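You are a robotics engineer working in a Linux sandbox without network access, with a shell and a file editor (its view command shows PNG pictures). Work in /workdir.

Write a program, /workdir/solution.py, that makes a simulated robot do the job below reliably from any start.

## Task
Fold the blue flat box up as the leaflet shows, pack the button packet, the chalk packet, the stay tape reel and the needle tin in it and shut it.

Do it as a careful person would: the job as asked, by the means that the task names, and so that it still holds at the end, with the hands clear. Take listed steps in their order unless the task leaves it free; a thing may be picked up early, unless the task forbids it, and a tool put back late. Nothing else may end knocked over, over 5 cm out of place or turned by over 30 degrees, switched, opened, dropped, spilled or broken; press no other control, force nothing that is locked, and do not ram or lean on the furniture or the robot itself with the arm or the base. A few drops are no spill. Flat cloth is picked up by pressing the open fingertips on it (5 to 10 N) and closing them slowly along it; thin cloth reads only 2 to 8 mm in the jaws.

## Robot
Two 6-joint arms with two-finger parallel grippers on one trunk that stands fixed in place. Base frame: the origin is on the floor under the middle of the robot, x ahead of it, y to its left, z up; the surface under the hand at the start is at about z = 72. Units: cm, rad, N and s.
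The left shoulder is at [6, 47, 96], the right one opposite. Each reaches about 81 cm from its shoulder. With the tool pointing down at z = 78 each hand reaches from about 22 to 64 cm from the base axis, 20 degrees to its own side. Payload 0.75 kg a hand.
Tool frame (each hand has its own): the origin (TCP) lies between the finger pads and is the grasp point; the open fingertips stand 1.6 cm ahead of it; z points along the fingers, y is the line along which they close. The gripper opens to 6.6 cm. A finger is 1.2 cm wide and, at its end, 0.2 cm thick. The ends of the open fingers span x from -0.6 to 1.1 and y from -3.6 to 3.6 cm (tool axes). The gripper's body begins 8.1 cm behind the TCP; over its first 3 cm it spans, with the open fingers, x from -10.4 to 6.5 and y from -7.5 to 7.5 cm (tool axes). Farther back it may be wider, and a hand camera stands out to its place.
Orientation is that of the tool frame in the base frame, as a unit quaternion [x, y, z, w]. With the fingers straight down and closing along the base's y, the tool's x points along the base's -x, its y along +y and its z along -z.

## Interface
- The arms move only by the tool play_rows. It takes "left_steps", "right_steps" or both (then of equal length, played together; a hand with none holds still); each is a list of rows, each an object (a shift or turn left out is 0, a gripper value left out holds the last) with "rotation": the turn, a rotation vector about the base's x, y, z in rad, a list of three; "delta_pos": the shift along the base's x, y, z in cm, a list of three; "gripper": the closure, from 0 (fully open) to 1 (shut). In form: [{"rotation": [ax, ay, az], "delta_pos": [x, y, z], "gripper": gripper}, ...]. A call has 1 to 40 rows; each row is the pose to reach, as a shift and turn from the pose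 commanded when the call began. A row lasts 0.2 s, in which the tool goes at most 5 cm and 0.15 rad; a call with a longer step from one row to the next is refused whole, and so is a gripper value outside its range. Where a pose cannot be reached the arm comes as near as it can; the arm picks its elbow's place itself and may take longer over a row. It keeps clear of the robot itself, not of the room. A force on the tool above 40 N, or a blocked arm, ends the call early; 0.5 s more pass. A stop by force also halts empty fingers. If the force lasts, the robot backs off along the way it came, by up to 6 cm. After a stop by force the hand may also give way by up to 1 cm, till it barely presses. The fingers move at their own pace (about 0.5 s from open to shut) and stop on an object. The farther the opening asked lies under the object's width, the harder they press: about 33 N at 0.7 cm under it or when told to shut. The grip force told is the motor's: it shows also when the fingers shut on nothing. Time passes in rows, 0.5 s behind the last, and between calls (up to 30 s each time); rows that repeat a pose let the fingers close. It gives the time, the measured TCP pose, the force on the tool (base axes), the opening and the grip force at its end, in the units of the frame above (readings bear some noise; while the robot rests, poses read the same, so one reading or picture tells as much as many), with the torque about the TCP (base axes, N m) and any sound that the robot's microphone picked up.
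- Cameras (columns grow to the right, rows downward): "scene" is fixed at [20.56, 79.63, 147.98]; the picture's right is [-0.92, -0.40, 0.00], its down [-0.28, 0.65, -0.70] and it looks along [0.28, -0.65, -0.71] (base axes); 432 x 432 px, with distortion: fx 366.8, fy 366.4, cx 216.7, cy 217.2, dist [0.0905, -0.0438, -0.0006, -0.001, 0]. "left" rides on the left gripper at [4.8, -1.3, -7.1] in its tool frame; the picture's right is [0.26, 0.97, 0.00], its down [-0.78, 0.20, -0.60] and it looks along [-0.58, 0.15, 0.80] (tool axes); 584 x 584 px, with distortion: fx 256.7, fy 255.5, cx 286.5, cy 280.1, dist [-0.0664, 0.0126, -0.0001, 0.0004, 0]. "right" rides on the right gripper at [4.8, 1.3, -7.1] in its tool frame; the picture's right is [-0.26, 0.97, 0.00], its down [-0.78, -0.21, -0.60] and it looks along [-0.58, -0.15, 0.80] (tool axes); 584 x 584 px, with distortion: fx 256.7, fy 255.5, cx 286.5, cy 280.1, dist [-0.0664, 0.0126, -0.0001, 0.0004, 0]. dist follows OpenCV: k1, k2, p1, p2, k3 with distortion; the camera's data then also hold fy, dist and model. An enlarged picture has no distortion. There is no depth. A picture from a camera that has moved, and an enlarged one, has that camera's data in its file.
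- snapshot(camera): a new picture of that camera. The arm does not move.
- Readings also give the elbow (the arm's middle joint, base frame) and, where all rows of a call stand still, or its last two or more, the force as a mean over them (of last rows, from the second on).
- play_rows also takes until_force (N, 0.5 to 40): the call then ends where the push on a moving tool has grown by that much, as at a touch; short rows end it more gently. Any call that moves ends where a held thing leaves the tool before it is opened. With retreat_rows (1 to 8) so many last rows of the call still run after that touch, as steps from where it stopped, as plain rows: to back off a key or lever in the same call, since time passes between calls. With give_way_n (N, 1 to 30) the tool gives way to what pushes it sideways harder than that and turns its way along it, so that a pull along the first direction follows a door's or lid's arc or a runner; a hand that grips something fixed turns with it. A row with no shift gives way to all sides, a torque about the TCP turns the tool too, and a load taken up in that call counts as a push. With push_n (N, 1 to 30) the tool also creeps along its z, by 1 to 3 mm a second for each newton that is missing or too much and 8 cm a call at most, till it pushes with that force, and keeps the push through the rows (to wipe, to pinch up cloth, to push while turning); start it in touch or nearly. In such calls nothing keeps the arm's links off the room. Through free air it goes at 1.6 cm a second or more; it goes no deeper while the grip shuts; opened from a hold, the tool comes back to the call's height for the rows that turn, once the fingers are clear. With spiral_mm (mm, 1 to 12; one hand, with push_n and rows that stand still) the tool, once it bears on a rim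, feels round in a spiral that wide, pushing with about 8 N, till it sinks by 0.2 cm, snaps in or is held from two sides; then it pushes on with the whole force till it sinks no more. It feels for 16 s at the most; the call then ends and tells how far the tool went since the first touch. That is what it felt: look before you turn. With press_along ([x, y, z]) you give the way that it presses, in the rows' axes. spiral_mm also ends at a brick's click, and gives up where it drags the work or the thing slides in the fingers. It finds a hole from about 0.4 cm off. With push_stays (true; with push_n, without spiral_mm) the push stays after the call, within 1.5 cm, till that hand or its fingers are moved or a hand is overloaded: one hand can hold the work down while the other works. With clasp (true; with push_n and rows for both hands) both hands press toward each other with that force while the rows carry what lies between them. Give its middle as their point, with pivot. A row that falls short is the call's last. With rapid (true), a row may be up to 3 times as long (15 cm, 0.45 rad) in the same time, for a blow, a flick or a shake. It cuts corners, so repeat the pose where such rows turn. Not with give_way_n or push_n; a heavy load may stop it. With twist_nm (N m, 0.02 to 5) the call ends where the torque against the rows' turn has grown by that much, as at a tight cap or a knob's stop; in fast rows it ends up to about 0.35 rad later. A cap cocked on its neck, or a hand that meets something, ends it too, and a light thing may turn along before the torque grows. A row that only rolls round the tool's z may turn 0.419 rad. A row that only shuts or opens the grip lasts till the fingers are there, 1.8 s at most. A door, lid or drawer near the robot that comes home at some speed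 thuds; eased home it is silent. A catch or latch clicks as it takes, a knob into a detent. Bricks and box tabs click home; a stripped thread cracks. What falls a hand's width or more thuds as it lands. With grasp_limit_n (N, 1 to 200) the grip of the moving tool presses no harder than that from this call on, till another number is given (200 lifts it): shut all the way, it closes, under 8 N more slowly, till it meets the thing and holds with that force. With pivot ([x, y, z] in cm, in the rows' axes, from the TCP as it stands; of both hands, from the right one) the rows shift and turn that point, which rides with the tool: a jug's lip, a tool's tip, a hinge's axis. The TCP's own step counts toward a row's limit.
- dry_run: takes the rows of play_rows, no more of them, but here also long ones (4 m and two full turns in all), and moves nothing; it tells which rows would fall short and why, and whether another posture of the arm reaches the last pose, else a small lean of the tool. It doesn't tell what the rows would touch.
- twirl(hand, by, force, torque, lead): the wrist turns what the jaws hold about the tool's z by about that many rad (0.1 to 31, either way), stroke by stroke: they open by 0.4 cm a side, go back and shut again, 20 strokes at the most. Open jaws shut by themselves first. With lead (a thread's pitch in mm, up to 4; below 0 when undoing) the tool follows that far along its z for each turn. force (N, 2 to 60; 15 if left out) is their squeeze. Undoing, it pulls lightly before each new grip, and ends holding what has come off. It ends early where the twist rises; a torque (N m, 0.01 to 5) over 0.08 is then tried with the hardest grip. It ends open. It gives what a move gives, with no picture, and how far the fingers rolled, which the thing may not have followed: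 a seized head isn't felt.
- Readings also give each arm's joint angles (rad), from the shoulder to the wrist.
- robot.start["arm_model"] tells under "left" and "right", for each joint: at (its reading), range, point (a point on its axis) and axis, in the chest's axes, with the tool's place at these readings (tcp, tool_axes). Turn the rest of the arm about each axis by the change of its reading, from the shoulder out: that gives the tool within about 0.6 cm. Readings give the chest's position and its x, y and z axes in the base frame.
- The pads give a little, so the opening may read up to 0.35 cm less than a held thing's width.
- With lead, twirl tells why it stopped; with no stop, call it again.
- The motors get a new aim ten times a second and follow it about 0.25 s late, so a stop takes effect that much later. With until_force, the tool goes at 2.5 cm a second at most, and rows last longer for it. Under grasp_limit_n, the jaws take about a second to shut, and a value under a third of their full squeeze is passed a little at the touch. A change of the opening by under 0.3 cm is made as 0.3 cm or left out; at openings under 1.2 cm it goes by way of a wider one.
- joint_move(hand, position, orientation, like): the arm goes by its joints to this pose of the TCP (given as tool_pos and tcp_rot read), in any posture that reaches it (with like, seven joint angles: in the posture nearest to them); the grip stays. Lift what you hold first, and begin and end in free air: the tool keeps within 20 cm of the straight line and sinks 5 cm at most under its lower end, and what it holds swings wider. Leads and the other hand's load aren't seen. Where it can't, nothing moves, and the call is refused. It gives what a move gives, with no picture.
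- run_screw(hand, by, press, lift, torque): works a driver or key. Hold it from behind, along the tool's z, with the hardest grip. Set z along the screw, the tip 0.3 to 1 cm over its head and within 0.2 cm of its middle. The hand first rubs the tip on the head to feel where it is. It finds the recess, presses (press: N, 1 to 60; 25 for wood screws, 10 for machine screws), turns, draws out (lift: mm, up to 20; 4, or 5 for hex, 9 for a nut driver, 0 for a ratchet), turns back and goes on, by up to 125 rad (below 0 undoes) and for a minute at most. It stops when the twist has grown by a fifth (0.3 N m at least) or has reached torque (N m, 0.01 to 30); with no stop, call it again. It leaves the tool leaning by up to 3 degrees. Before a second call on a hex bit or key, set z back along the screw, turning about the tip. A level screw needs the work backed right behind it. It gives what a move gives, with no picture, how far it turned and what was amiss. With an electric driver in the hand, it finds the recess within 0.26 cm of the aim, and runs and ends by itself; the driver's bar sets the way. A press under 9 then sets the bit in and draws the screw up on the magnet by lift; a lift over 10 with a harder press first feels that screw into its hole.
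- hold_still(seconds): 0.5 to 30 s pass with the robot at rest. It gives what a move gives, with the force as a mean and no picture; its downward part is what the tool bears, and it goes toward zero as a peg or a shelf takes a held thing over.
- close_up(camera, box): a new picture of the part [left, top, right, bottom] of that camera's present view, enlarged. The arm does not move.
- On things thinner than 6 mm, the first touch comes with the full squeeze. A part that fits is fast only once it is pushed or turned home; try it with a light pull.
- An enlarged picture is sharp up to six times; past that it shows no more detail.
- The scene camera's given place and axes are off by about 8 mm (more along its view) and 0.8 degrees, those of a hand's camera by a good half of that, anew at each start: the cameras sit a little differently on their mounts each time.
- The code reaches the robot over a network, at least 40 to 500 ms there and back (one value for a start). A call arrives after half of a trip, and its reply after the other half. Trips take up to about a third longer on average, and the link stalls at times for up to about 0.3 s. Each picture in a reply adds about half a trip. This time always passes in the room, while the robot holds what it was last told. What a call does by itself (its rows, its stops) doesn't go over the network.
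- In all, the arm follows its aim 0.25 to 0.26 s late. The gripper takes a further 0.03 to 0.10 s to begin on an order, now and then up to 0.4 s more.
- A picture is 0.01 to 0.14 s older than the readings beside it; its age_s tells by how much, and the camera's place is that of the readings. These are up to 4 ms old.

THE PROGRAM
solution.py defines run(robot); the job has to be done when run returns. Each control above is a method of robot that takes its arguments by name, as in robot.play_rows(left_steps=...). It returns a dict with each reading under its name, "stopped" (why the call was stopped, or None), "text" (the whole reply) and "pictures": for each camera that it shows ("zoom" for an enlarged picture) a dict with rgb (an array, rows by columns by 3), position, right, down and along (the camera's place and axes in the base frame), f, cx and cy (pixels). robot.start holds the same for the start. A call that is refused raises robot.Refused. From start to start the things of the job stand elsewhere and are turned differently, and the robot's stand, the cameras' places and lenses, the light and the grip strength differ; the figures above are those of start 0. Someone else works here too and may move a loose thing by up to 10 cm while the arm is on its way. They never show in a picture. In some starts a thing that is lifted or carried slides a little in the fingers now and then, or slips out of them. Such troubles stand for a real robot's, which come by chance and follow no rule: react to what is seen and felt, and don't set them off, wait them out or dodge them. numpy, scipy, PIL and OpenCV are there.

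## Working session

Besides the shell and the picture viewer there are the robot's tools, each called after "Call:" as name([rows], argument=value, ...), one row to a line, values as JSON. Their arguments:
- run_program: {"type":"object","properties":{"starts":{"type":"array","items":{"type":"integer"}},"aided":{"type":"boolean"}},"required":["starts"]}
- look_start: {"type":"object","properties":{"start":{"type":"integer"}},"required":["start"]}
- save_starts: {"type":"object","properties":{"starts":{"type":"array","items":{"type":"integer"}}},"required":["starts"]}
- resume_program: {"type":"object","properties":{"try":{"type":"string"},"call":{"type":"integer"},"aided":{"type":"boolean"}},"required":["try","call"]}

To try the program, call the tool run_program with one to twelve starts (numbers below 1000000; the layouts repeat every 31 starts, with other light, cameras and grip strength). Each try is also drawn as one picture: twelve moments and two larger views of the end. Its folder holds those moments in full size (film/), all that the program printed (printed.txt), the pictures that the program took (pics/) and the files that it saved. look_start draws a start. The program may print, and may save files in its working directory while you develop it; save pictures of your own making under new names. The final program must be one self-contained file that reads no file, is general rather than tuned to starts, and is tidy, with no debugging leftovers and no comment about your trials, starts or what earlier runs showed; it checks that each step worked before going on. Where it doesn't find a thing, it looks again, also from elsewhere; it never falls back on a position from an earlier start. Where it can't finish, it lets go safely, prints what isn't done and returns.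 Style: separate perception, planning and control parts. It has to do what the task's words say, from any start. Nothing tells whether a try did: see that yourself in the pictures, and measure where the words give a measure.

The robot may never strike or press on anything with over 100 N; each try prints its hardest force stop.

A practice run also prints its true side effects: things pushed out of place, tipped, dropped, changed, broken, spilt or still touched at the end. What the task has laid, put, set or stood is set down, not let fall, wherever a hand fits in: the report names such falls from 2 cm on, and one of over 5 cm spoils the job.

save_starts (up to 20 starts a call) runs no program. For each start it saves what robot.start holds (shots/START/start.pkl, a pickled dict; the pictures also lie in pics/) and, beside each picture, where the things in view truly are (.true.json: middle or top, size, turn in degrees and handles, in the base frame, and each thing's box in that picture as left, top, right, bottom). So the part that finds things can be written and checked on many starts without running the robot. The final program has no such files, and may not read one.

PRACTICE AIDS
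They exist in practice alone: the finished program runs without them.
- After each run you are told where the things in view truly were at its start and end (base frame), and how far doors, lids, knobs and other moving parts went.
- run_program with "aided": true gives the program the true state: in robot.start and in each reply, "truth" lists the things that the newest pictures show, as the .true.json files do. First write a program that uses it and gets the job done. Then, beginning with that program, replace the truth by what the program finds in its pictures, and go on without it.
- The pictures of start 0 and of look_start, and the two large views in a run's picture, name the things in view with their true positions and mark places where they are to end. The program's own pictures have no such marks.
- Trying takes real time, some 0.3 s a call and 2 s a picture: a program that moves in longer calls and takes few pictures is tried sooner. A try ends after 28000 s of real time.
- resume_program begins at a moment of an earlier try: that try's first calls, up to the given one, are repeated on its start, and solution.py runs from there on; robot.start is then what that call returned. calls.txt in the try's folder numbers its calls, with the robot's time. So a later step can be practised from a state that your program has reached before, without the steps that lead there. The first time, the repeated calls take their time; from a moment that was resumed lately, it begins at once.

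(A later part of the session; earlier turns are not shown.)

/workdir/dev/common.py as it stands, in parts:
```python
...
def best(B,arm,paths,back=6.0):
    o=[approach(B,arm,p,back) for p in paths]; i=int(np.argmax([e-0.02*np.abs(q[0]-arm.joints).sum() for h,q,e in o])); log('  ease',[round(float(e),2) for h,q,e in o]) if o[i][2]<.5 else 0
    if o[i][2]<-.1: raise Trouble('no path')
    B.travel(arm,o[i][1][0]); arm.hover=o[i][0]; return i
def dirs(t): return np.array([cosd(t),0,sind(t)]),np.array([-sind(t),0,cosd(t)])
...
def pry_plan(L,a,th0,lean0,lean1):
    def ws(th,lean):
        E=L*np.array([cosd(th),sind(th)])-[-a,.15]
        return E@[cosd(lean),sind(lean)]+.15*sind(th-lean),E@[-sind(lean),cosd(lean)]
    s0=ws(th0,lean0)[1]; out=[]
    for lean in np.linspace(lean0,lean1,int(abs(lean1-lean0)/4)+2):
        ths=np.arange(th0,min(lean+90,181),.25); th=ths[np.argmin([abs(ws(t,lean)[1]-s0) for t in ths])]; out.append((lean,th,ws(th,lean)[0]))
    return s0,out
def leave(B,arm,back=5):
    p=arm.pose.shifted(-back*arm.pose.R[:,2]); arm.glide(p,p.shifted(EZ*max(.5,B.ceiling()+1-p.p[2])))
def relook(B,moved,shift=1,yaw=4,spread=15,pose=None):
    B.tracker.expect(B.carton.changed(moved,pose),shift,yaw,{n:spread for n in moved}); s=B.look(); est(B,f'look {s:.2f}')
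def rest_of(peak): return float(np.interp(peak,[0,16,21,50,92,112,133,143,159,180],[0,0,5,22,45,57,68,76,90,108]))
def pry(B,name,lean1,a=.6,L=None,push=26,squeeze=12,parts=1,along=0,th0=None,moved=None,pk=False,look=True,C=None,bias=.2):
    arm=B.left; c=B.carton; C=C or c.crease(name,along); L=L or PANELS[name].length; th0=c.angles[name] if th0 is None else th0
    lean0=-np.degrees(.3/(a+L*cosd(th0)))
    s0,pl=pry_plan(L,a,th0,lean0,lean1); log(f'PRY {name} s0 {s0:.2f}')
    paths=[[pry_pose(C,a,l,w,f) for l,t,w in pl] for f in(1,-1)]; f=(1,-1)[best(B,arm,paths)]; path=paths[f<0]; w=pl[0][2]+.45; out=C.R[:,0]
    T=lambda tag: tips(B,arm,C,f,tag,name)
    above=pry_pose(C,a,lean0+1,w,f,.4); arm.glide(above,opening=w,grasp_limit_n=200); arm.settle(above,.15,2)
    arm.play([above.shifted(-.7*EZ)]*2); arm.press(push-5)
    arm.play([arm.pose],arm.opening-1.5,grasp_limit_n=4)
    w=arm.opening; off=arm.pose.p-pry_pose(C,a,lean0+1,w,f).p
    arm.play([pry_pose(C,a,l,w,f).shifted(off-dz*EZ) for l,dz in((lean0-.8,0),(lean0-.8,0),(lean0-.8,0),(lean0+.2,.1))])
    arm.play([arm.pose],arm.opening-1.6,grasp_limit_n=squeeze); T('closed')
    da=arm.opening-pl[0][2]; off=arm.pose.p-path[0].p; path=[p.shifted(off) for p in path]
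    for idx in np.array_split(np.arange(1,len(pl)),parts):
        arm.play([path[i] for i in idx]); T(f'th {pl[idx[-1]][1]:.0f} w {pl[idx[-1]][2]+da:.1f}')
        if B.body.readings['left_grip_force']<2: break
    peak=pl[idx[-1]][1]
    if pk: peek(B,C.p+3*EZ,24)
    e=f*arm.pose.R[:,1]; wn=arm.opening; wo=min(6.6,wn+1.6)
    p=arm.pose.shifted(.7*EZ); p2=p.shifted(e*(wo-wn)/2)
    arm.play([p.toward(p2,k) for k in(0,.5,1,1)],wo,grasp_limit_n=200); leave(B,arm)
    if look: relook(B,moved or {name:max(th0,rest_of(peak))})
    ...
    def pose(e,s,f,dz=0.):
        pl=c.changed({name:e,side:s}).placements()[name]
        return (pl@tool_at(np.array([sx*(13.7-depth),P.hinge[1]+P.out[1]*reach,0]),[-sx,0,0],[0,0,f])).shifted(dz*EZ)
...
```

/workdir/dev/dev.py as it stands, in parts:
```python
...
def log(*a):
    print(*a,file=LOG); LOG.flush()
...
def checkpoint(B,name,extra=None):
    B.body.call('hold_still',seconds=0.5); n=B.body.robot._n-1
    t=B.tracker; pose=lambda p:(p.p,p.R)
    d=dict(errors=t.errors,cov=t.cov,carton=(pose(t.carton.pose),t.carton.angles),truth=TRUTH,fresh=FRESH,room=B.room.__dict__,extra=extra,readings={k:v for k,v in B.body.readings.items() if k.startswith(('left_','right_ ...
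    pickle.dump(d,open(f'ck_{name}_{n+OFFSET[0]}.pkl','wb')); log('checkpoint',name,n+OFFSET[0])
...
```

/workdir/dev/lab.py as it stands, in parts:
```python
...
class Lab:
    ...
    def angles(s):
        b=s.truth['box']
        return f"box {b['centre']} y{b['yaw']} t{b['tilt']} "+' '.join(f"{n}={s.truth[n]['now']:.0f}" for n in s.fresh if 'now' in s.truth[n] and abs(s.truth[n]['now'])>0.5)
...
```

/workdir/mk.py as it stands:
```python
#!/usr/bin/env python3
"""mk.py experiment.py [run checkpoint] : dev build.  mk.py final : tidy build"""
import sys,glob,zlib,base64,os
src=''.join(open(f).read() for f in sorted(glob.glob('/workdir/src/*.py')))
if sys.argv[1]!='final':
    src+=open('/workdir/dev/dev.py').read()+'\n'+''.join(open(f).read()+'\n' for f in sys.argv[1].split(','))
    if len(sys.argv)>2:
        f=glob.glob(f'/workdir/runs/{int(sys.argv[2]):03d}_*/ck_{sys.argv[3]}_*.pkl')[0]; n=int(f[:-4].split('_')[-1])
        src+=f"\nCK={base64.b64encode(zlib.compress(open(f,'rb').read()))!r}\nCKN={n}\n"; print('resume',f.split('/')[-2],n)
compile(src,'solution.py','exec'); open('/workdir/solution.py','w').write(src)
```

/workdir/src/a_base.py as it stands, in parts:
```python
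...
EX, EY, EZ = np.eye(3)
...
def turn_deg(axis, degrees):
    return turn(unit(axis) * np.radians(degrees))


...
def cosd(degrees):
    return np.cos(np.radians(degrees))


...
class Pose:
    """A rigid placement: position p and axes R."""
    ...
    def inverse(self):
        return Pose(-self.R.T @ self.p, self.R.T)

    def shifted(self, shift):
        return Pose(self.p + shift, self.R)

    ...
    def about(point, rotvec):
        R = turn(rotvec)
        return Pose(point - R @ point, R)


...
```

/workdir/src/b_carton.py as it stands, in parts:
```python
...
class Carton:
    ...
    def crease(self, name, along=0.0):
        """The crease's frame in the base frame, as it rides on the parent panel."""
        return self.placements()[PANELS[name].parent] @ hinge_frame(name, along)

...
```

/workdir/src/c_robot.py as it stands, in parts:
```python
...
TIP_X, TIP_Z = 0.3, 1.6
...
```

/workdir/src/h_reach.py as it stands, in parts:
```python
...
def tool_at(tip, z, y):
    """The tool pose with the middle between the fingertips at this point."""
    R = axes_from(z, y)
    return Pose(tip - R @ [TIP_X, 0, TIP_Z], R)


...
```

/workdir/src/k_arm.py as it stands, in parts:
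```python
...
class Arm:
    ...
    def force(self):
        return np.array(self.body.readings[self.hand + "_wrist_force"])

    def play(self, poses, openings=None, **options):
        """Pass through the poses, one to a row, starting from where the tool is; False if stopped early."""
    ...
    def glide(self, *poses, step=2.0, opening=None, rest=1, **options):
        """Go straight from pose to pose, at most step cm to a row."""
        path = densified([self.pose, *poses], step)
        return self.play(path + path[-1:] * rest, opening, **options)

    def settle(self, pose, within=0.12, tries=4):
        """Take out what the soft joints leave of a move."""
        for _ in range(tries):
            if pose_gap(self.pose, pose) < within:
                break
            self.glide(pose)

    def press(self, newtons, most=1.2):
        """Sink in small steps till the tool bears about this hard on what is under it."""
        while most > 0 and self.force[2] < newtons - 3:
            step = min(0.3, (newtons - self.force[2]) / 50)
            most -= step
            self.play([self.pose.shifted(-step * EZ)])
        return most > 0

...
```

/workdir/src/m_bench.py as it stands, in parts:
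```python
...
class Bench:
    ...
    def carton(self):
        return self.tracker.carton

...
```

```bash
cd /workdir && for f in runs/025*/log.txt; do echo $f; cat $f; done
```

```text
runs/025_start17/log.txt
(np.int64(2193), np.int64(2672))
#16 found E(41.0,20.7,-23.3)  | T(41.4,20.6,-23) 
checkpoint found 17
PRY left side s0 0.15
#28 closed lean -3.3 in [-0.83  0.16] out [ 4.44 -0.14] F [ 8. -3. 26.] M 0.01 w 5.28 g 11 | T(41.5,20.5,-23) 
#29 th 18 w 5.2 lean 12.2 in [-0.81  0.21] out [4.25 1.31] F [ 6. -2. 19.] M 0.59 w 5.18 g 12 | T(41.5,20.5,-23) LS=18
#30 th 35 w 5.1 lean 28.8 in [-0.11  0.25] out [3.11 2.02] F [1. 0. 9.] M 0.01 w 3.67 g 0 | T(41.4,20.5,-24) LS=11
#34 look 0.86 E(40.9,20.7,-23.6) LS=12 | T(41.3,20.5,-24) LS=11
PRY left side s0 1.16
#45 closed lean -3.5 in [-0.94  0.23] out [ 3.97 -0.07] F [ 7. -2. 24.] M 0.05 w 4.92 g 12 | T(41.8,20.3,-24) LS=10
#46 th 30 w 4.8 lean 12.9 in [-0.94  0.26] out [3.76 1.34] F [ 4. -1. 19.] M 0.29 w 4.82 g 11 | T(41.8,20.3,-24) LS=29
#47 th 48 w 4.7 lean 28.5 in [-0.58  0.31] out [3.23 2.38] F [ 5. -2. 15.] M 0.40 w 4.34 g 10 | T(41.9,20.3,-23) LS=42
#48 th 61 w 4.6 lean 40.6 in [-0.62  0.33] out [2.66 3.15] F [ 6. -0. 14.] M 0.29 w 4.32 g 11 | T(41.9,20.3,-23) LS=54
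#52 look 0.75 E(41.5,20.3,-23.4) LS=24 | T(42.0,20.2,-24) LS=24
PRY right side s0 0.15
  ease [0.11, -2.01]
#66 closed lean -2.2 in [0.27 0.28] out [5.36 0.09] F [ 1. -1. 17.] M 0.71 w 5.09 g 11 | T(42.5,19.9,-23) LS=24
#67 th 18 w 5.0 lean 12.8 in [0.94 0.32] out [4.59 1.15] F [-3. -1. 17.] M 0.57 w 3.74 g 1 | T(43.0,19.6,-23) LS=24
#71 look 0.86 E(42.1,20.1,-23.4) LS=24 | T(42.5,20.0,-23) LS=24
PRY right side s0 0.16
  ease [0.08, -1.82]
#87 closed lean -2.6 in [0.62 0.27] out [5.44 0.05] F [-5.  1. 16.] M 0.50 w 4.82 g 10 | T(43.1,19.6,-23) LS=24
#88 th 18 w 4.8 lean 12.6 in [1.34 0.32] out [4.74 1.08] F [-2.  0. 16.] M 0.49 w 3.48 g 2 | T(43.6,19.3,-23) LS=24
#92 look 0.87 E(42.6,19.8,-23.8) LS=23 | T(43.0,19.7,-24) LS=24
checkpoint pried 93
end #93 clock 152.8 real 235
runs/025_start2/log.txt
(np.int64(2378), np.int64(2633))
#16 found E(41.5,27.0,-19.6)  | T(41.7,26.8,-20) 
checkpoint found 17
PRY left side s0 0.15
#26 closed lean -3.3 in [-0.57  0.22] out [ 4.34 -0.06] F [ 8. -2. 21.] M 0.39 w 4.92 g 10 | T(42.0,26.7,-19) 
#27 th 18 w 4.9 lean 12.5 in [-0.56  0.24] out [4.18 1.29] F [ 4. -2. 18.] M 0.56 w 4.85 g 12 | T(42.0,26.7,-20) LS=17
#28 th 35 w 4.8 lean 28.4 in [0.17 0.33] out [3.04 1.88] F [ 2. -0.  7.] M 0.12 w 3.27 g 0 | T(41.9,26.7,-20) LS=8
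#32 look 0.91 E(41.5,26.8,-20.3) LS=8 | T(41.6,26.7,-21) LS=7
PRY left side s0 0.78
#42 closed lean -3.1 in [-0.67  0.19] out [ 4.49 -0.1 ] F [ 8. -1. 27.] M -0.01 w 5.17 g 11 | T(41.8,26.6,-21) LS=7
#43 th 25 w 5.1 lean 12.7 in [-0.68  0.24] out [4.26 1.35] F [ 8. -2. 23.] M 0.61 w 5.06 g 10 | T(41.9,26.6,-21) LS=25
#44 th 43 w 5.0 lean 28.0 in [-0.62  0.26] out [3.66 2.54] F [ 6. -2. 20.] M 0.46 w 4.85 g 7 | T(41.9,26.6,-21) LS=42
#45 th 56 w 4.8 lean 41.0 in [-0.06  0.35] out [3.2  3.18] F [ 7. -2. 20.] M 0.27 w 4.32 g 8 | T(41.9,26.6,-21) LS=52
#49 look 0.88 E(42.0,26.6,-20.1) LS=22 | T(42.1,26.5,-20) LS=22
PRY right side s0 0.15
  ease [-0.64, -3.24]
no path
checkpoint pried 50
end #50 clock 84.0 real 127
runs/025_start7/log.txt
(np.int64(2187), np.int64(2600))
#16 found E(35.3,27.3,-65.2)  | T(35.7,26.9,-66) 
checkpoint found 17
PRY left side s0 0.15
#23 closed lean -3.1 in [-0.5   0.18] out [ 4.38 -0.09] F [ 3.  2. 14.] M 0.22 w 4.88 g 12 | T(35.9,26.7,-66) 
#24 th 18 w 4.8 lean 12.5 in [0.01 0.18] out [3.36 0.92] F [ 1. -0.  5.] M -0.02 w 3.43 g 0 | T(35.9,26.8,-66) 
#28 look 0.97 E(35.5,27.0,-65.3)  | T(36.0,26.6,-66) 
PRY left side s0 0.10
#35 closed lean -3.1 in [-0.45  0.13] out [ 4.45 -0.13] F [ 6.  5. 21.] M 0.48 w 4.91 g 12 | T(36.1,26.4,-66) 
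#36 th 17 w 4.9 lean 11.9 in [-0.46  0.18] out [4.31 1.19] F [ 3.  3. 16.] M 0.49 w 4.88 g 10 | T(36.1,26.4,-66) LS=16
#37 th 34 w 4.7 lean 28.7 in [0.19 0.22] out [3.2  1.87] F [1. 2. 5.] M 0.06 w 3.43 g 0 | T(36.0,26.5,-66) LS=4
#41 look 0.97 E(35.6,26.6,-66.0) LS=3 | T(36.0,26.2,-66) LS=4
PRY right side s0 0.15
#54 closed lean -2.7 in [0.27 0.13] out [ 5.22 -0.1 ] F [-8. -3. 18.] M 0.56 w 4.95 g 10 | T(36.3,25.7,-66) LS=4
#55 th 18 w 4.9 lean 12.9 in [0.64 0.18] out [4.98 1.17] F [-4. -0. 18.] M 0.63 w 4.45 g 1 | T(36.5,25.4,-66) LS=4
#59 look 0.94 E(35.9,26.3,-65.6) LS=3 | T(36.3,25.8,-66) LS=4
PRY right side s0 0.09
#71 closed lean -2.4 in [0.42 0.08] out [ 4.94 -0.11] F [-4. -1. 17.] M 0.51 w 4.52 g 10 | T(36.4,25.6,-66) LS=4
#72 th 17 w 4.5 lean 12.5 in [0.75 0.17] out [4.4  0.98] F [-4. -1. 19.] M 0.64 w 3.74 g 2 | T(36.5,25.5,-66) LS=4
#76 look 0.95 E(35.8,26.7,-66.4) LS=3 | T(36.2,26.2,-67) LS=4
checkpoint pried 77
end #77 clock 150.4 real 227
```

```bash
cd /workdir
python3 - <<'E'
s=open('mk.py').read()
s=s.replace("f=glob.glob(f'/workdir/runs/{int(sys.argv[2]):03d}_*/ck_{sys.argv[3]}_*.pkl')[0]","r=(sys.argv[2].split('s')+['*'])[:2]; f=glob.glob(f'/workdir/runs/{int(r[0]):03d}_start{r[1]}/ck_{sys.argv[3]}_*.pkl')[0]")
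open('mk.py','w').write(s)
s=open('dev/common.py').read()
a=s.index("    arm.play([arm.pose],arm.opening-1.5,grasp_limit_n=4)"); b=s.index("    peak=pl[idx[-1]][1]")
s=s[:a]+'''    arm.play([arm.pose],arm.opening-1.8,grasp_limit_n=5)
    for k in range(5):
        if (C.R.T@B.body.readings['left_wrist_torque'])[1]<.12: break
        p=arm.pose; arm.play([Pose.about(p([TIP_X,-f*arm.opening/2,TIP_Z]),C.R[:,1]*np.radians(.8))@p])
    T(f'down {k}')
    da=arm.opening-pl[0][2]; off=arm.pose.p-path[0].p
    path=[p.shifted(off-out*np.interp(l,[lean0,12,40],[0,1.5,1.9])-EZ*np.interp(l,[lean0,12,40],[0,.4,1.1])) for p,(l,t,w) in zip(path,pl)]
    for n,idx in enumerate(np.array_split(np.arange(1,len(pl)),parts)):
        if n: path=[p.shifted(arm.pose.p-path[idx[0]-1].p) for p in path]
        arm.play([path[i] for i in idx],grasp_limit_n=squeeze); T(f'th {pl[idx[-1]][1]:.0f} w {pl[idx[-1]][2]+da:.1f}')
        if B.body.readings['left_grip_force']<2: break
'''+s[b:]
s=s.replace("squeeze=12","squeeze=15").replace("int(abs(lean1-lean0)/4)+2","int(abs(lean1-lean0)/3)+2")
s=s.replace("p=arm.pose.shifted(.7*EZ); p2","p=arm.pose.shifted(1.8*EZ+1.2*out); p2")
open('dev/common.py','w').write(s)
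E
cat > dev/x.py <<'E'
DRAW=False
def experiment(B):
    for name in('left side','right side'):
        for k in range(2):
            if B.carton.angles[name]<15: pry(B,name,40,parts=4)
    checkpoint(B,'pried')
E
./mk.py dev/common.py,dev/x.py 25s7 found
```

```text
resume 025_start7 17
```

Call:
resume_program(try="025_start7", call=17, aided=true)

```text
start 7: the program ran to its end; ended at 133 s after 62 calls; force stops 1, the hardest at 46 N; side effects: none; picture: runs/026_start7/film.png
truly, at the start (base frame, cm): blue flat box middle [35.7, 26.9, 72.1], turned -66.0 degrees; button packet middle [38.6, -11.1, 73.6], turned -164.0 degrees; blue flat box inside top [35.9, 26.9, 72.3], turned -66.0 degrees; chalk packet middle [32.7, -21.7, 73.6], turned -164.0 degrees; stay tape reel middle [30.3, -13.5, 73.6], turned -164.0 degrees; needle tin middle [40.9, -19.4, 73.6], turned -164.0 degrees; trimmings board middle [35.6, -16.4, 72.4], turned -164.0 degrees; blue flat box right side middle [40.5, 16.4, 72.1], turned to 0.0 degrees (shut 90.0, open 0.0); blue flat box right front ear middle [31.4, 12.3, 72.1], turned to -0.0 degrees (shut 90.0, open 0.0); blue flat box right back ear middle [49.3, 20.4, 72.1], turned to 0.0 degrees (shut 90.0, open 0.0); blue flat box front wall middle [26.8, 22.8, 72.1], turned to -0.0 degrees (shut 90.0, open 0.0); blue flat box wall top middle [24.4, 21.7, 72.1], turned to -0.0 degrees (shut 90.0, open 0.0); blue flat box back wall middle [44.7, 30.9, 72.1], turned to -0.0 degrees (shut 90.0, open 0.0); blue flat box inner wall middle [22.0, 20.6, 72.1], turned to 0.0 degrees (shut 90.0, open 0.0); blue flat box right lid wing middle [57.7, 25.3, 72.1], turned to 0.0 degrees (shut 90.0, open 0.0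); blue flat box left side middle [31.0, 37.4, 72.1], turned to 0.0 degrees (shut 90.0, open 0.0)
truly, at the end (base frame, cm): blue flat box middle [36.5, 26.8, 72.2], turned -65.0 degrees; button packet middle [38.6, -11.1, 73.6], turned -164.0 degrees; blue flat box inside top [36.7, 26.9, 72.3], turned -65.0 degrees; chalk packet middle [32.7, -21.7, 73.6], turned -164.0 degrees; stay tape reel middle [30.3, -13.5, 73.6], turned -164.0 degrees; needle tin middle [40.9, -19.4, 73.6], turned -164.0 degrees; blue flat box front wall middle [27.6, 22.7, 72.2], turned to 0.1 degrees (shut 90.0, open 0.0); blue flat box wall top middle [25.2, 21.6, 72.2], turned to -0.0 degrees (shut 90.0, open 0.0); blue flat box inner wall middle [22.8, 20.5, 72.2], turned to -0.0 degrees (shut 90.0, open 0.0); blue flat box right front ear middle [32.3, 12.2, 72.2], turned to 0.0 degrees (shut 90.0, open 0.0); blue flat box right side middle [41.3, 16.3, 72.2], turned to 0.1 degrees (shut 90.0, open 0.0); blue flat box left front ear middle [22.6, 33.1, 72.2], turned to 0.0 degrees (shut 90.0, open 0.0); blue flat box left side middle [31.7, 37.3, 72.2], turned to 0.1 degrees (shut 90.0, open 0.0); blue flat box back wall middle [45.4, 30.9, 72.1], turned to -0.0 degrees (shut 90.0, open 0.0); blue flat box right back ear middle [50.2, 20.4, 72.2], turned to 0.1 degrees (shut 90.0, open 0.0); blue flat box left back ear middle [40.6, 41.3, 72.2], turned to 0.1 degrees (shut 90.0, open 0.0)
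truly, parts that move: blue flat box right side turns from 90 (shut) to 0 (open) degrees: 0 at the start, 0 to 13.2 on the way, 0.1 at the end; blue flat box right front ear turns from 90 (shut) to 0 (open) degrees: -0 at the start, -0 to -0 on the way, 0 at the end; blue flat box right back ear turns from 90 (shut) to 0 (open) degrees: 0 at the start, 0 to 0.1 on the way, 0.1 at the end; blue flat box front wall turns from 90 (shut) to 0 (open) degrees: -0 at the start, -0 to 0.1 on the way, 0.1 at the end; blue flat box wall top turns from 90 (shut) to 0 (open) degrees: -0 at the start, -0 to -0 on the way, -0 at the end; blue flat box back wall turns from 90 (shut) to 0 (open) degrees: -0 at the start, -0 to -0 on the way, -0 at the end; blue flat box inner wall turns from 90 (shut) to 0 (open) degrees: 0 at the start, 0 to 0 on the way, -0 at the end; blue flat box right lid wing turns from 90 (shut) to 0 (open) degrees: 0 at the start, 0 to 0 on the way, 0 at the end
```

```bash
cd /workdir && ./sheet.py v_
```

```text
PRY left side s0 0.15
#8 down 1 lean -3.5 in [-0.55  0.14] out [ 4.59 -0.17] F [ 3.  4. 26.] M -0.25 w 5.15 g 9 | T(35.8,26.8,-66) 
   ! 9 play_rows stopped in row 4 (left hand): the force on the tool passed its limit at 46 N (the readings are from after the stop); the commanded pose is now the measured one []
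#9 th 13 w 5.1 lean 8.5 in [-0.81  0.17] out [4.33 0.94] F [1. 1. 7.] M 0.07 w 5.19 g 0 | T(36.1,26.6,-65) 
#13 look 0.96 E(35.9,26.7,-64.2)  | T(36.4,26.2,-64) 
PRY left side s0 0.10
#21 down 1 lean -3.3 in [-0.7   0.14] out [ 4.52 -0.16] F [ 4.  2. 23.] M -0.12 w 5.23 g 4 | T(36.5,26.2,-65) 
#22 th 12 w 5.2 lean 8.9 in [-0.89  0.11] out [3.96 0.87] F [12.  6. 31.] M 0.67 w 4.91 g 14 | T(36.9,25.9,-64) LS=12
#23 th 25 w 5.1 lean 19.9 in [-0.99  0.18] out [2.47 1.43] F [ 8.  3. 25.] M 0.26 w 3.67 g 0 | T(37.0,25.7,-64) 
#27 look 0.94 E(36.7,25.8,-63.7)  | T(37.2,25.3,-64) 
PRY right side s0 0.15
#37 down 1 lean -2.9 in [-0.42  0.13] out [ 4.91 -0.14] F [-10.  -6.  20.] M 0.00 w 5.34 g 3 | T(37.3,25.2,-64) 
#38 th 13 w 5.3 lean 9.6 in [0.11 0.16] out [4.07 0.83] F [-1. -1. 18.] M 0.40 w 4.02 g 0 | T(37.3,25.4,-64) 
#42 look 0.95 E(36.7,26.6,-64.4)  | T(37.0,26.1,-65) 
PRY right side s0 0.09
#55 down 3 lean -3.5 in [0.61 0.11] out [ 5.01 -0.15] F [-6. -3. 13.] M 0.01 w 4.41 g 5 | T(37.2,25.8,-65) 
#56 th 12 w 4.4 lean 9.6 in [0.59 0.17] out [4.89 0.9 ] F [ 7.  3. 10.] M 0.46 w 4.37 g 13 | T(37.2,25.8,-65) RS=13
#57 th 25 w 4.3 lean 20.0 in [0.44 0.18] out [4.07 1.5 ] F [ 7.  1. 10.] M 0.16 w 3.86 g 0 | T(37.0,26.0,-65) 
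#61 look 0.94 E(36.1,27.3,-65.0)  | T(36.5,26.8,-65) 
checkpoint pried 79
end #62 clock 133.2 real 154

/workdir/runs/026_start7 0
```

```bash
cd /workdir
cat > dev/x.py <<'E'
DRAW=False
def trial(B,name,N,yaw=0,step=3,a=.7,push=22,tilt=0,top=27,along=0):
    arm=B.left; C=B.carton.crease(name,along); L=4.7; out=C.R[:,0]; w=(a+L)/cosd(yaw); l0=-np.degrees(.3/w)
    def pose(l,w,lift=0,f=1,hand=0):
        R0=turn_deg(EZ,yaw); e,up=dirs(l); t=tool_at(e*w/2,-up,f*e); t=Pose(R=R0@turn_deg(EX,tilt))@t
        t=Pose(R=turn_deg(EY,-hand))@t
        return C@t.shifted([-a,0,.15+lift])
    f=(1,-1)[best(B,arm,[[pose(l0,w,0,f),pose(l0,w,0,f,30)] for f in(1,-1)])]; w+=.4
    above=pose(l0+1,w,.4,f); arm.glide(above,opening=w,grasp_limit_n=200); arm.settle(above,.15,2)
    arm.play([above.shifted(-.7*EZ)]*2); arm.press(push-4); arm.play([arm.pose],arm.opening-1.8,grasp_limit_n=min(N,5)); M=lambda:(B.body.readings['left_wrist_torque']@(C.R@turn_deg(EZ,yaw))[:,1])
    tip=lambda s:arm.pose([TIP_X,s*f*arm.opening/2,TIP_Z])
    for k in range(5):
        if M()<.12: break
        arm.play([Pose.about(tip(-1),(C.R@turn_deg(EZ,yaw))[:,1]*np.radians(.8))@arm.pose])
    arm.play([arm.pose],grasp_limit_n=N); I=C.inverse()
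    tr=[f"N{N} yaw{yaw} step{step} tilt{tilt} | M {M():.2f} in {I(tip(-1))[[0,2]]} out {I(tip(1))[[0,2]]} w {arm.opening} F {(C.R.T@arm.force).round()} th0 {TRUTH[name]['now']}:"]
    p0=arm.pose; piv=tip(-1); w0=arm.opening; l=0
    while l<top:
        ls=np.linspace(l,l+step,int(step/8.4)+2)[1:]; l+=step
        arm.play([(Pose.about(piv,-C.R[:,1]*np.radians(x))@p0).shifted(-.008*x*EZ) for x in ls]); g=B.body.readings['left_grip_force']
        tr.append(f"{l}>{TRUTH[name]['now']:.1f}/g{g:.0f}/{arm.opening-w0:.2f}/{arm.force[2]:.0f}")
        if arm.opening<w0-.7 or TRUTH[name]['now']<l*.5: break
    log(' '.join(tr)); p=arm.pose.shifted(1.2*EZ); arm.play([p,p],6.4,grasp_limit_n=200); leave(B,arm)
    relook(B,{name:3})
def experiment(B):
    n='left side'
    trial(B,n,7,top=15); trial(B,n,7,35,top=15,a=.3); trial(B,n,4,top=15)
    trial(B,n,8,35,a=.3); trial(B,'right side',8,step=25,top=25)
E
./mk.py dev/common.py,dev/x.py 25s7 found
```

```text
resume 025_start7 17
```

Call:
resume_program(try="025_start7", call=17, aided=true)

```text
start 7: the program ran to its end; ended at 171 s after 95 calls; force stops 3, the hardest at 55 N; side effects: none; picture: runs/027_start7/film.png
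truly, at the start (base frame, cm): blue flat box middle [35.7, 26.9, 72.1], turned -66.0 degrees; button packet middle [38.6, -11.1, 73.6], turned -164.0 degrees; blue flat box inside top [35.9, 26.9, 72.3], turned -66.0 degrees; chalk packet middle [32.7, -21.7, 73.6], turned -164.0 degrees; stay tape reel middle [30.3, -13.5, 73.6], turned -164.0 degrees; needle tin middle [40.9, -19.4, 73.6], turned -164.0 degrees; trimmings board middle [35.6, -16.4, 72.4], turned -164.0 degrees; blue flat box right side middle [40.5, 16.4, 72.1], turned to 0.0 degrees (shut 90.0, open 0.0); blue flat box right front ear middle [31.4, 12.3, 72.1], turned to -0.0 degrees (shut 90.0, open 0.0); blue flat box right back ear middle [49.3, 20.4, 72.1], turned to 0.0 degrees (shut 90.0, open 0.0); blue flat box front wall middle [26.8, 22.8, 72.1], turned to -0.0 degrees (shut 90.0, open 0.0); blue flat box wall top middle [24.4, 21.7, 72.1], turned to -0.0 degrees (shut 90.0, open 0.0); blue flat box back wall middle [44.7, 30.9, 72.1], turned to -0.0 degrees (shut 90.0, open 0.0); blue flat box inner wall middle [22.0, 20.6, 72.1], turned to 0.0 degrees (shut 90.0, open 0.0); blue flat box right lid wing middle [57.7, 25.3, 72.1], turned to 0.0 degrees (shut 90.0, open 0.0); blue flat box left side middle [31.0, 37.4, 72.1], turned to 0.0 degrees (shut 90.0, open 0.0)
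truly, at the end (base frame, cm): blue flat box middle [37.1, 28.0, 72.2], turned -63.0 degrees; button packet middle [38.6, -11.1, 73.6], turned -164.0 degrees; blue flat box inside top [37.3, 28.1, 72.3], turned -63.0 degrees; chalk packet middle [32.7, -21.7, 73.6], turned -164.0 degrees; stay tape reel middle [30.3, -13.5, 73.6], turned -164.0 degrees; needle tin middle [40.9, -19.4, 73.6], turned -164.0 degrees; blue flat box front wall middle [28.4, 23.5, 72.2], turned to 0.0 degrees (shut 90.0, open 0.0); blue flat box wall top middle [26.0, 22.3, 72.2], turned to -0.0 degrees (shut 90.0, open 0.0); blue flat box right front ear middle [33.4, 13.2, 72.2], turned to 0.0 degrees (shut 90.0, open 0.0); blue flat box right side middle [42.3, 17.7, 72.2], turned to 0.0 degrees (shut 90.0, open 0.0); blue flat box inner wall middle [23.6, 21.1, 72.2], turned to -0.0 degrees (shut 90.0, open 0.0); blue flat box left front ear middle [23.0, 33.7, 72.3], turned to 0.1 degrees (shut 90.0, open 0.0); blue flat box left side middle [31.9, 38.2, 72.3], turned to 4.2 degrees (shut 90.0, open 0.0); blue flat box back wall middle [45.8, 32.4, 72.1], turned to 0.0 degrees (shut 90.0, open 0.0); blue flat box right back ear middle [51.0, 22.1, 72.2], turned to 0.2 degrees (shut 90.0, open 0.0); blue flat box left back ear middle [40.6, 42.6, 72.3], turned to 0.1 degrees (shut 90.0, open 0.0)
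truly, parts that move: blue flat box right side turns from 90 (shut) to 0 (open) degrees: 0 at the start, 0 to 0.2 on the way, 0 at the end; blue flat box right front ear turns from 90 (shut) to 0 (open) degrees: -0 at the start, -0 to -0 on the way, 0 at the end; blue flat box right back ear turns from 90 (shut) to 0 (open) degrees: 0 at the start, 0 to 0.2 on the way, 0.2 at the end; blue flat box front wall turns from 90 (shut) to 0 (open) degrees: -0 at the start, -0 to 0.1 on the way, 0 at the end; blue flat box wall top turns from 90 (shut) to 0 (open) degrees: -0 at the start, -0 to -0 on the way, -0 at the end; blue flat box back wall turns from 90 (shut) to 0 (open) degrees: -0 at the start, -0 to 0.1 on the way, 0 at the end; blue flat box inner wall turns from 90 (shut) to 0 (open) degrees: 0 at the start, 0 to 0 on the way, -0 at the end; blue flat box right lid wing turns from 90 (shut) to 0 (open) degrees: 0 at the start, 0 to 0 on the way, 0 at the end
```

```bash
cd /workdir && ./sheet.py v_
```

```text
N7 yaw0 step3 tilt0 | M -0.05 in [-0.5   0.13] out [ 4.6  -0.16] w 5.11 F [ 5.  1. 23.] th0 0.0: 3>2.8/g7/0.00/21 6>6.7/g6/-0.04/20 9>10.0/g6/-0.04/22 12>13.0/g5/-0.08/24 15>16.8/g4/-0.08/29
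   ! 15 play_rows stopped in row 2 (left hand): the force on the tool passed its limit at 53 N (the readings are from after the stop); the commanded pose is now the measured one []
#18 look 0.97 E(35.3,27.3,-65.6)  | T(35.8,26.9,-66) 
N7 yaw35 step3 tilt0 | M -0.73 in [0.12 0.14] out [ 4.41 -0.16] w 5.23 F [ 3.  2. 22.] th0 0.8: 3>2.5/g6/-0.12/18 6>5.2/g6/-0.12/18 9>8.2/g6/-0.12/22 12>10.5/g5/-0.16/26 15>0.0/g0/-0.39/27
   ! 34 play_rows stopped in row 2 (left hand): the force on the tool passed its limit at 55 N (the readings are from after the stop); the commanded pose is now the measured one []
#37 look 0.93 E(36.3,27.1,-62.5)  | T(36.8,26.7,-63) 
N4 yaw0 step3 tilt0 | M -0.54 in [-0.85  0.13] out [ 4.56 -0.18] w 5.42 F [ 4.  1. 22.] th0 0.1: 3>3.4/g4/0.00/20 6>7.0/g3/0.00/22 9>10.4/g3/-0.04/20 12>12.7/g2/-0.04/25 15>2.1/g0/-1.36/16
#55 look 0.93 E(36.5,27.0,-62.6)  | T(37.0,26.6,-63) LS=2
   ! 71 play_rows stopped in row 1 (left hand): the force on the tool passed its limit at 40 N (the readings are from after the stop); the commanded pose is now the measured one []
N8 yaw35 step3 tilt0 | M -0.47 in [-0.14  0.12] out [ 4.58 -0.18] w 5.73 F [ 4.  3. 22.] th0 0.8: 3>3.0/g5/-0.04/20 6>6.1/g8/-0.07/21 9>9.4/g8/-0.07/26 12>12.3/g7/-0.11/26 15>15.7/g7/-0.11/30 18>18.4/g7/-0.11/35 21>4.2/g0/-0.35/3
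#75 look 0.96 E(37.4,26.7,-60.9) LS=3 | T(37.8,26.3,-61) LS=4
N8 yaw0 step25 tilt0 | M -0.32 in [0.66 0.15] out [ 4.78 -0.14] w 4.13 F [-2. -3. 13.] th0 0.0: 25>-0.0/g0/-0.03/19
#95 look 0.97 E(36.7,28.4,-62.7) LS=3 | T(37.1,28.0,-63) LS=4
end #95 clock 170.6 real 232

/workdir/runs/027_start7 0
```

```bash
cd /workdir; ls; wc -l src/*.py dev/*.py
```

```text
dev
mk.py
mk.sh
pics
runs
sheet.py
shots
solution.py
src
start0
tmp
  105 src/a_base.py
   98 src/b_carton.py
   91 src/c_robot.py
  165 src/d_vision.py
  121 src/e_tracker.py
  105 src/f_search.py
  107 src/h_reach.py
  112 src/k_arm.py
   85 src/m_bench.py
   93 dev/common.py
   71 dev/dev.py
   10 dev/e1.py
   17 dev/e2.py
   25 dev/e3.py
   26 dev/e4.py
   25 dev/e5.py
   20 dev/e6.py
   18 dev/kin.py
   96 dev/lab.py
   14 dev/off.py
   28 dev/x.py
   25 dev/x1.py
 1457 total
```

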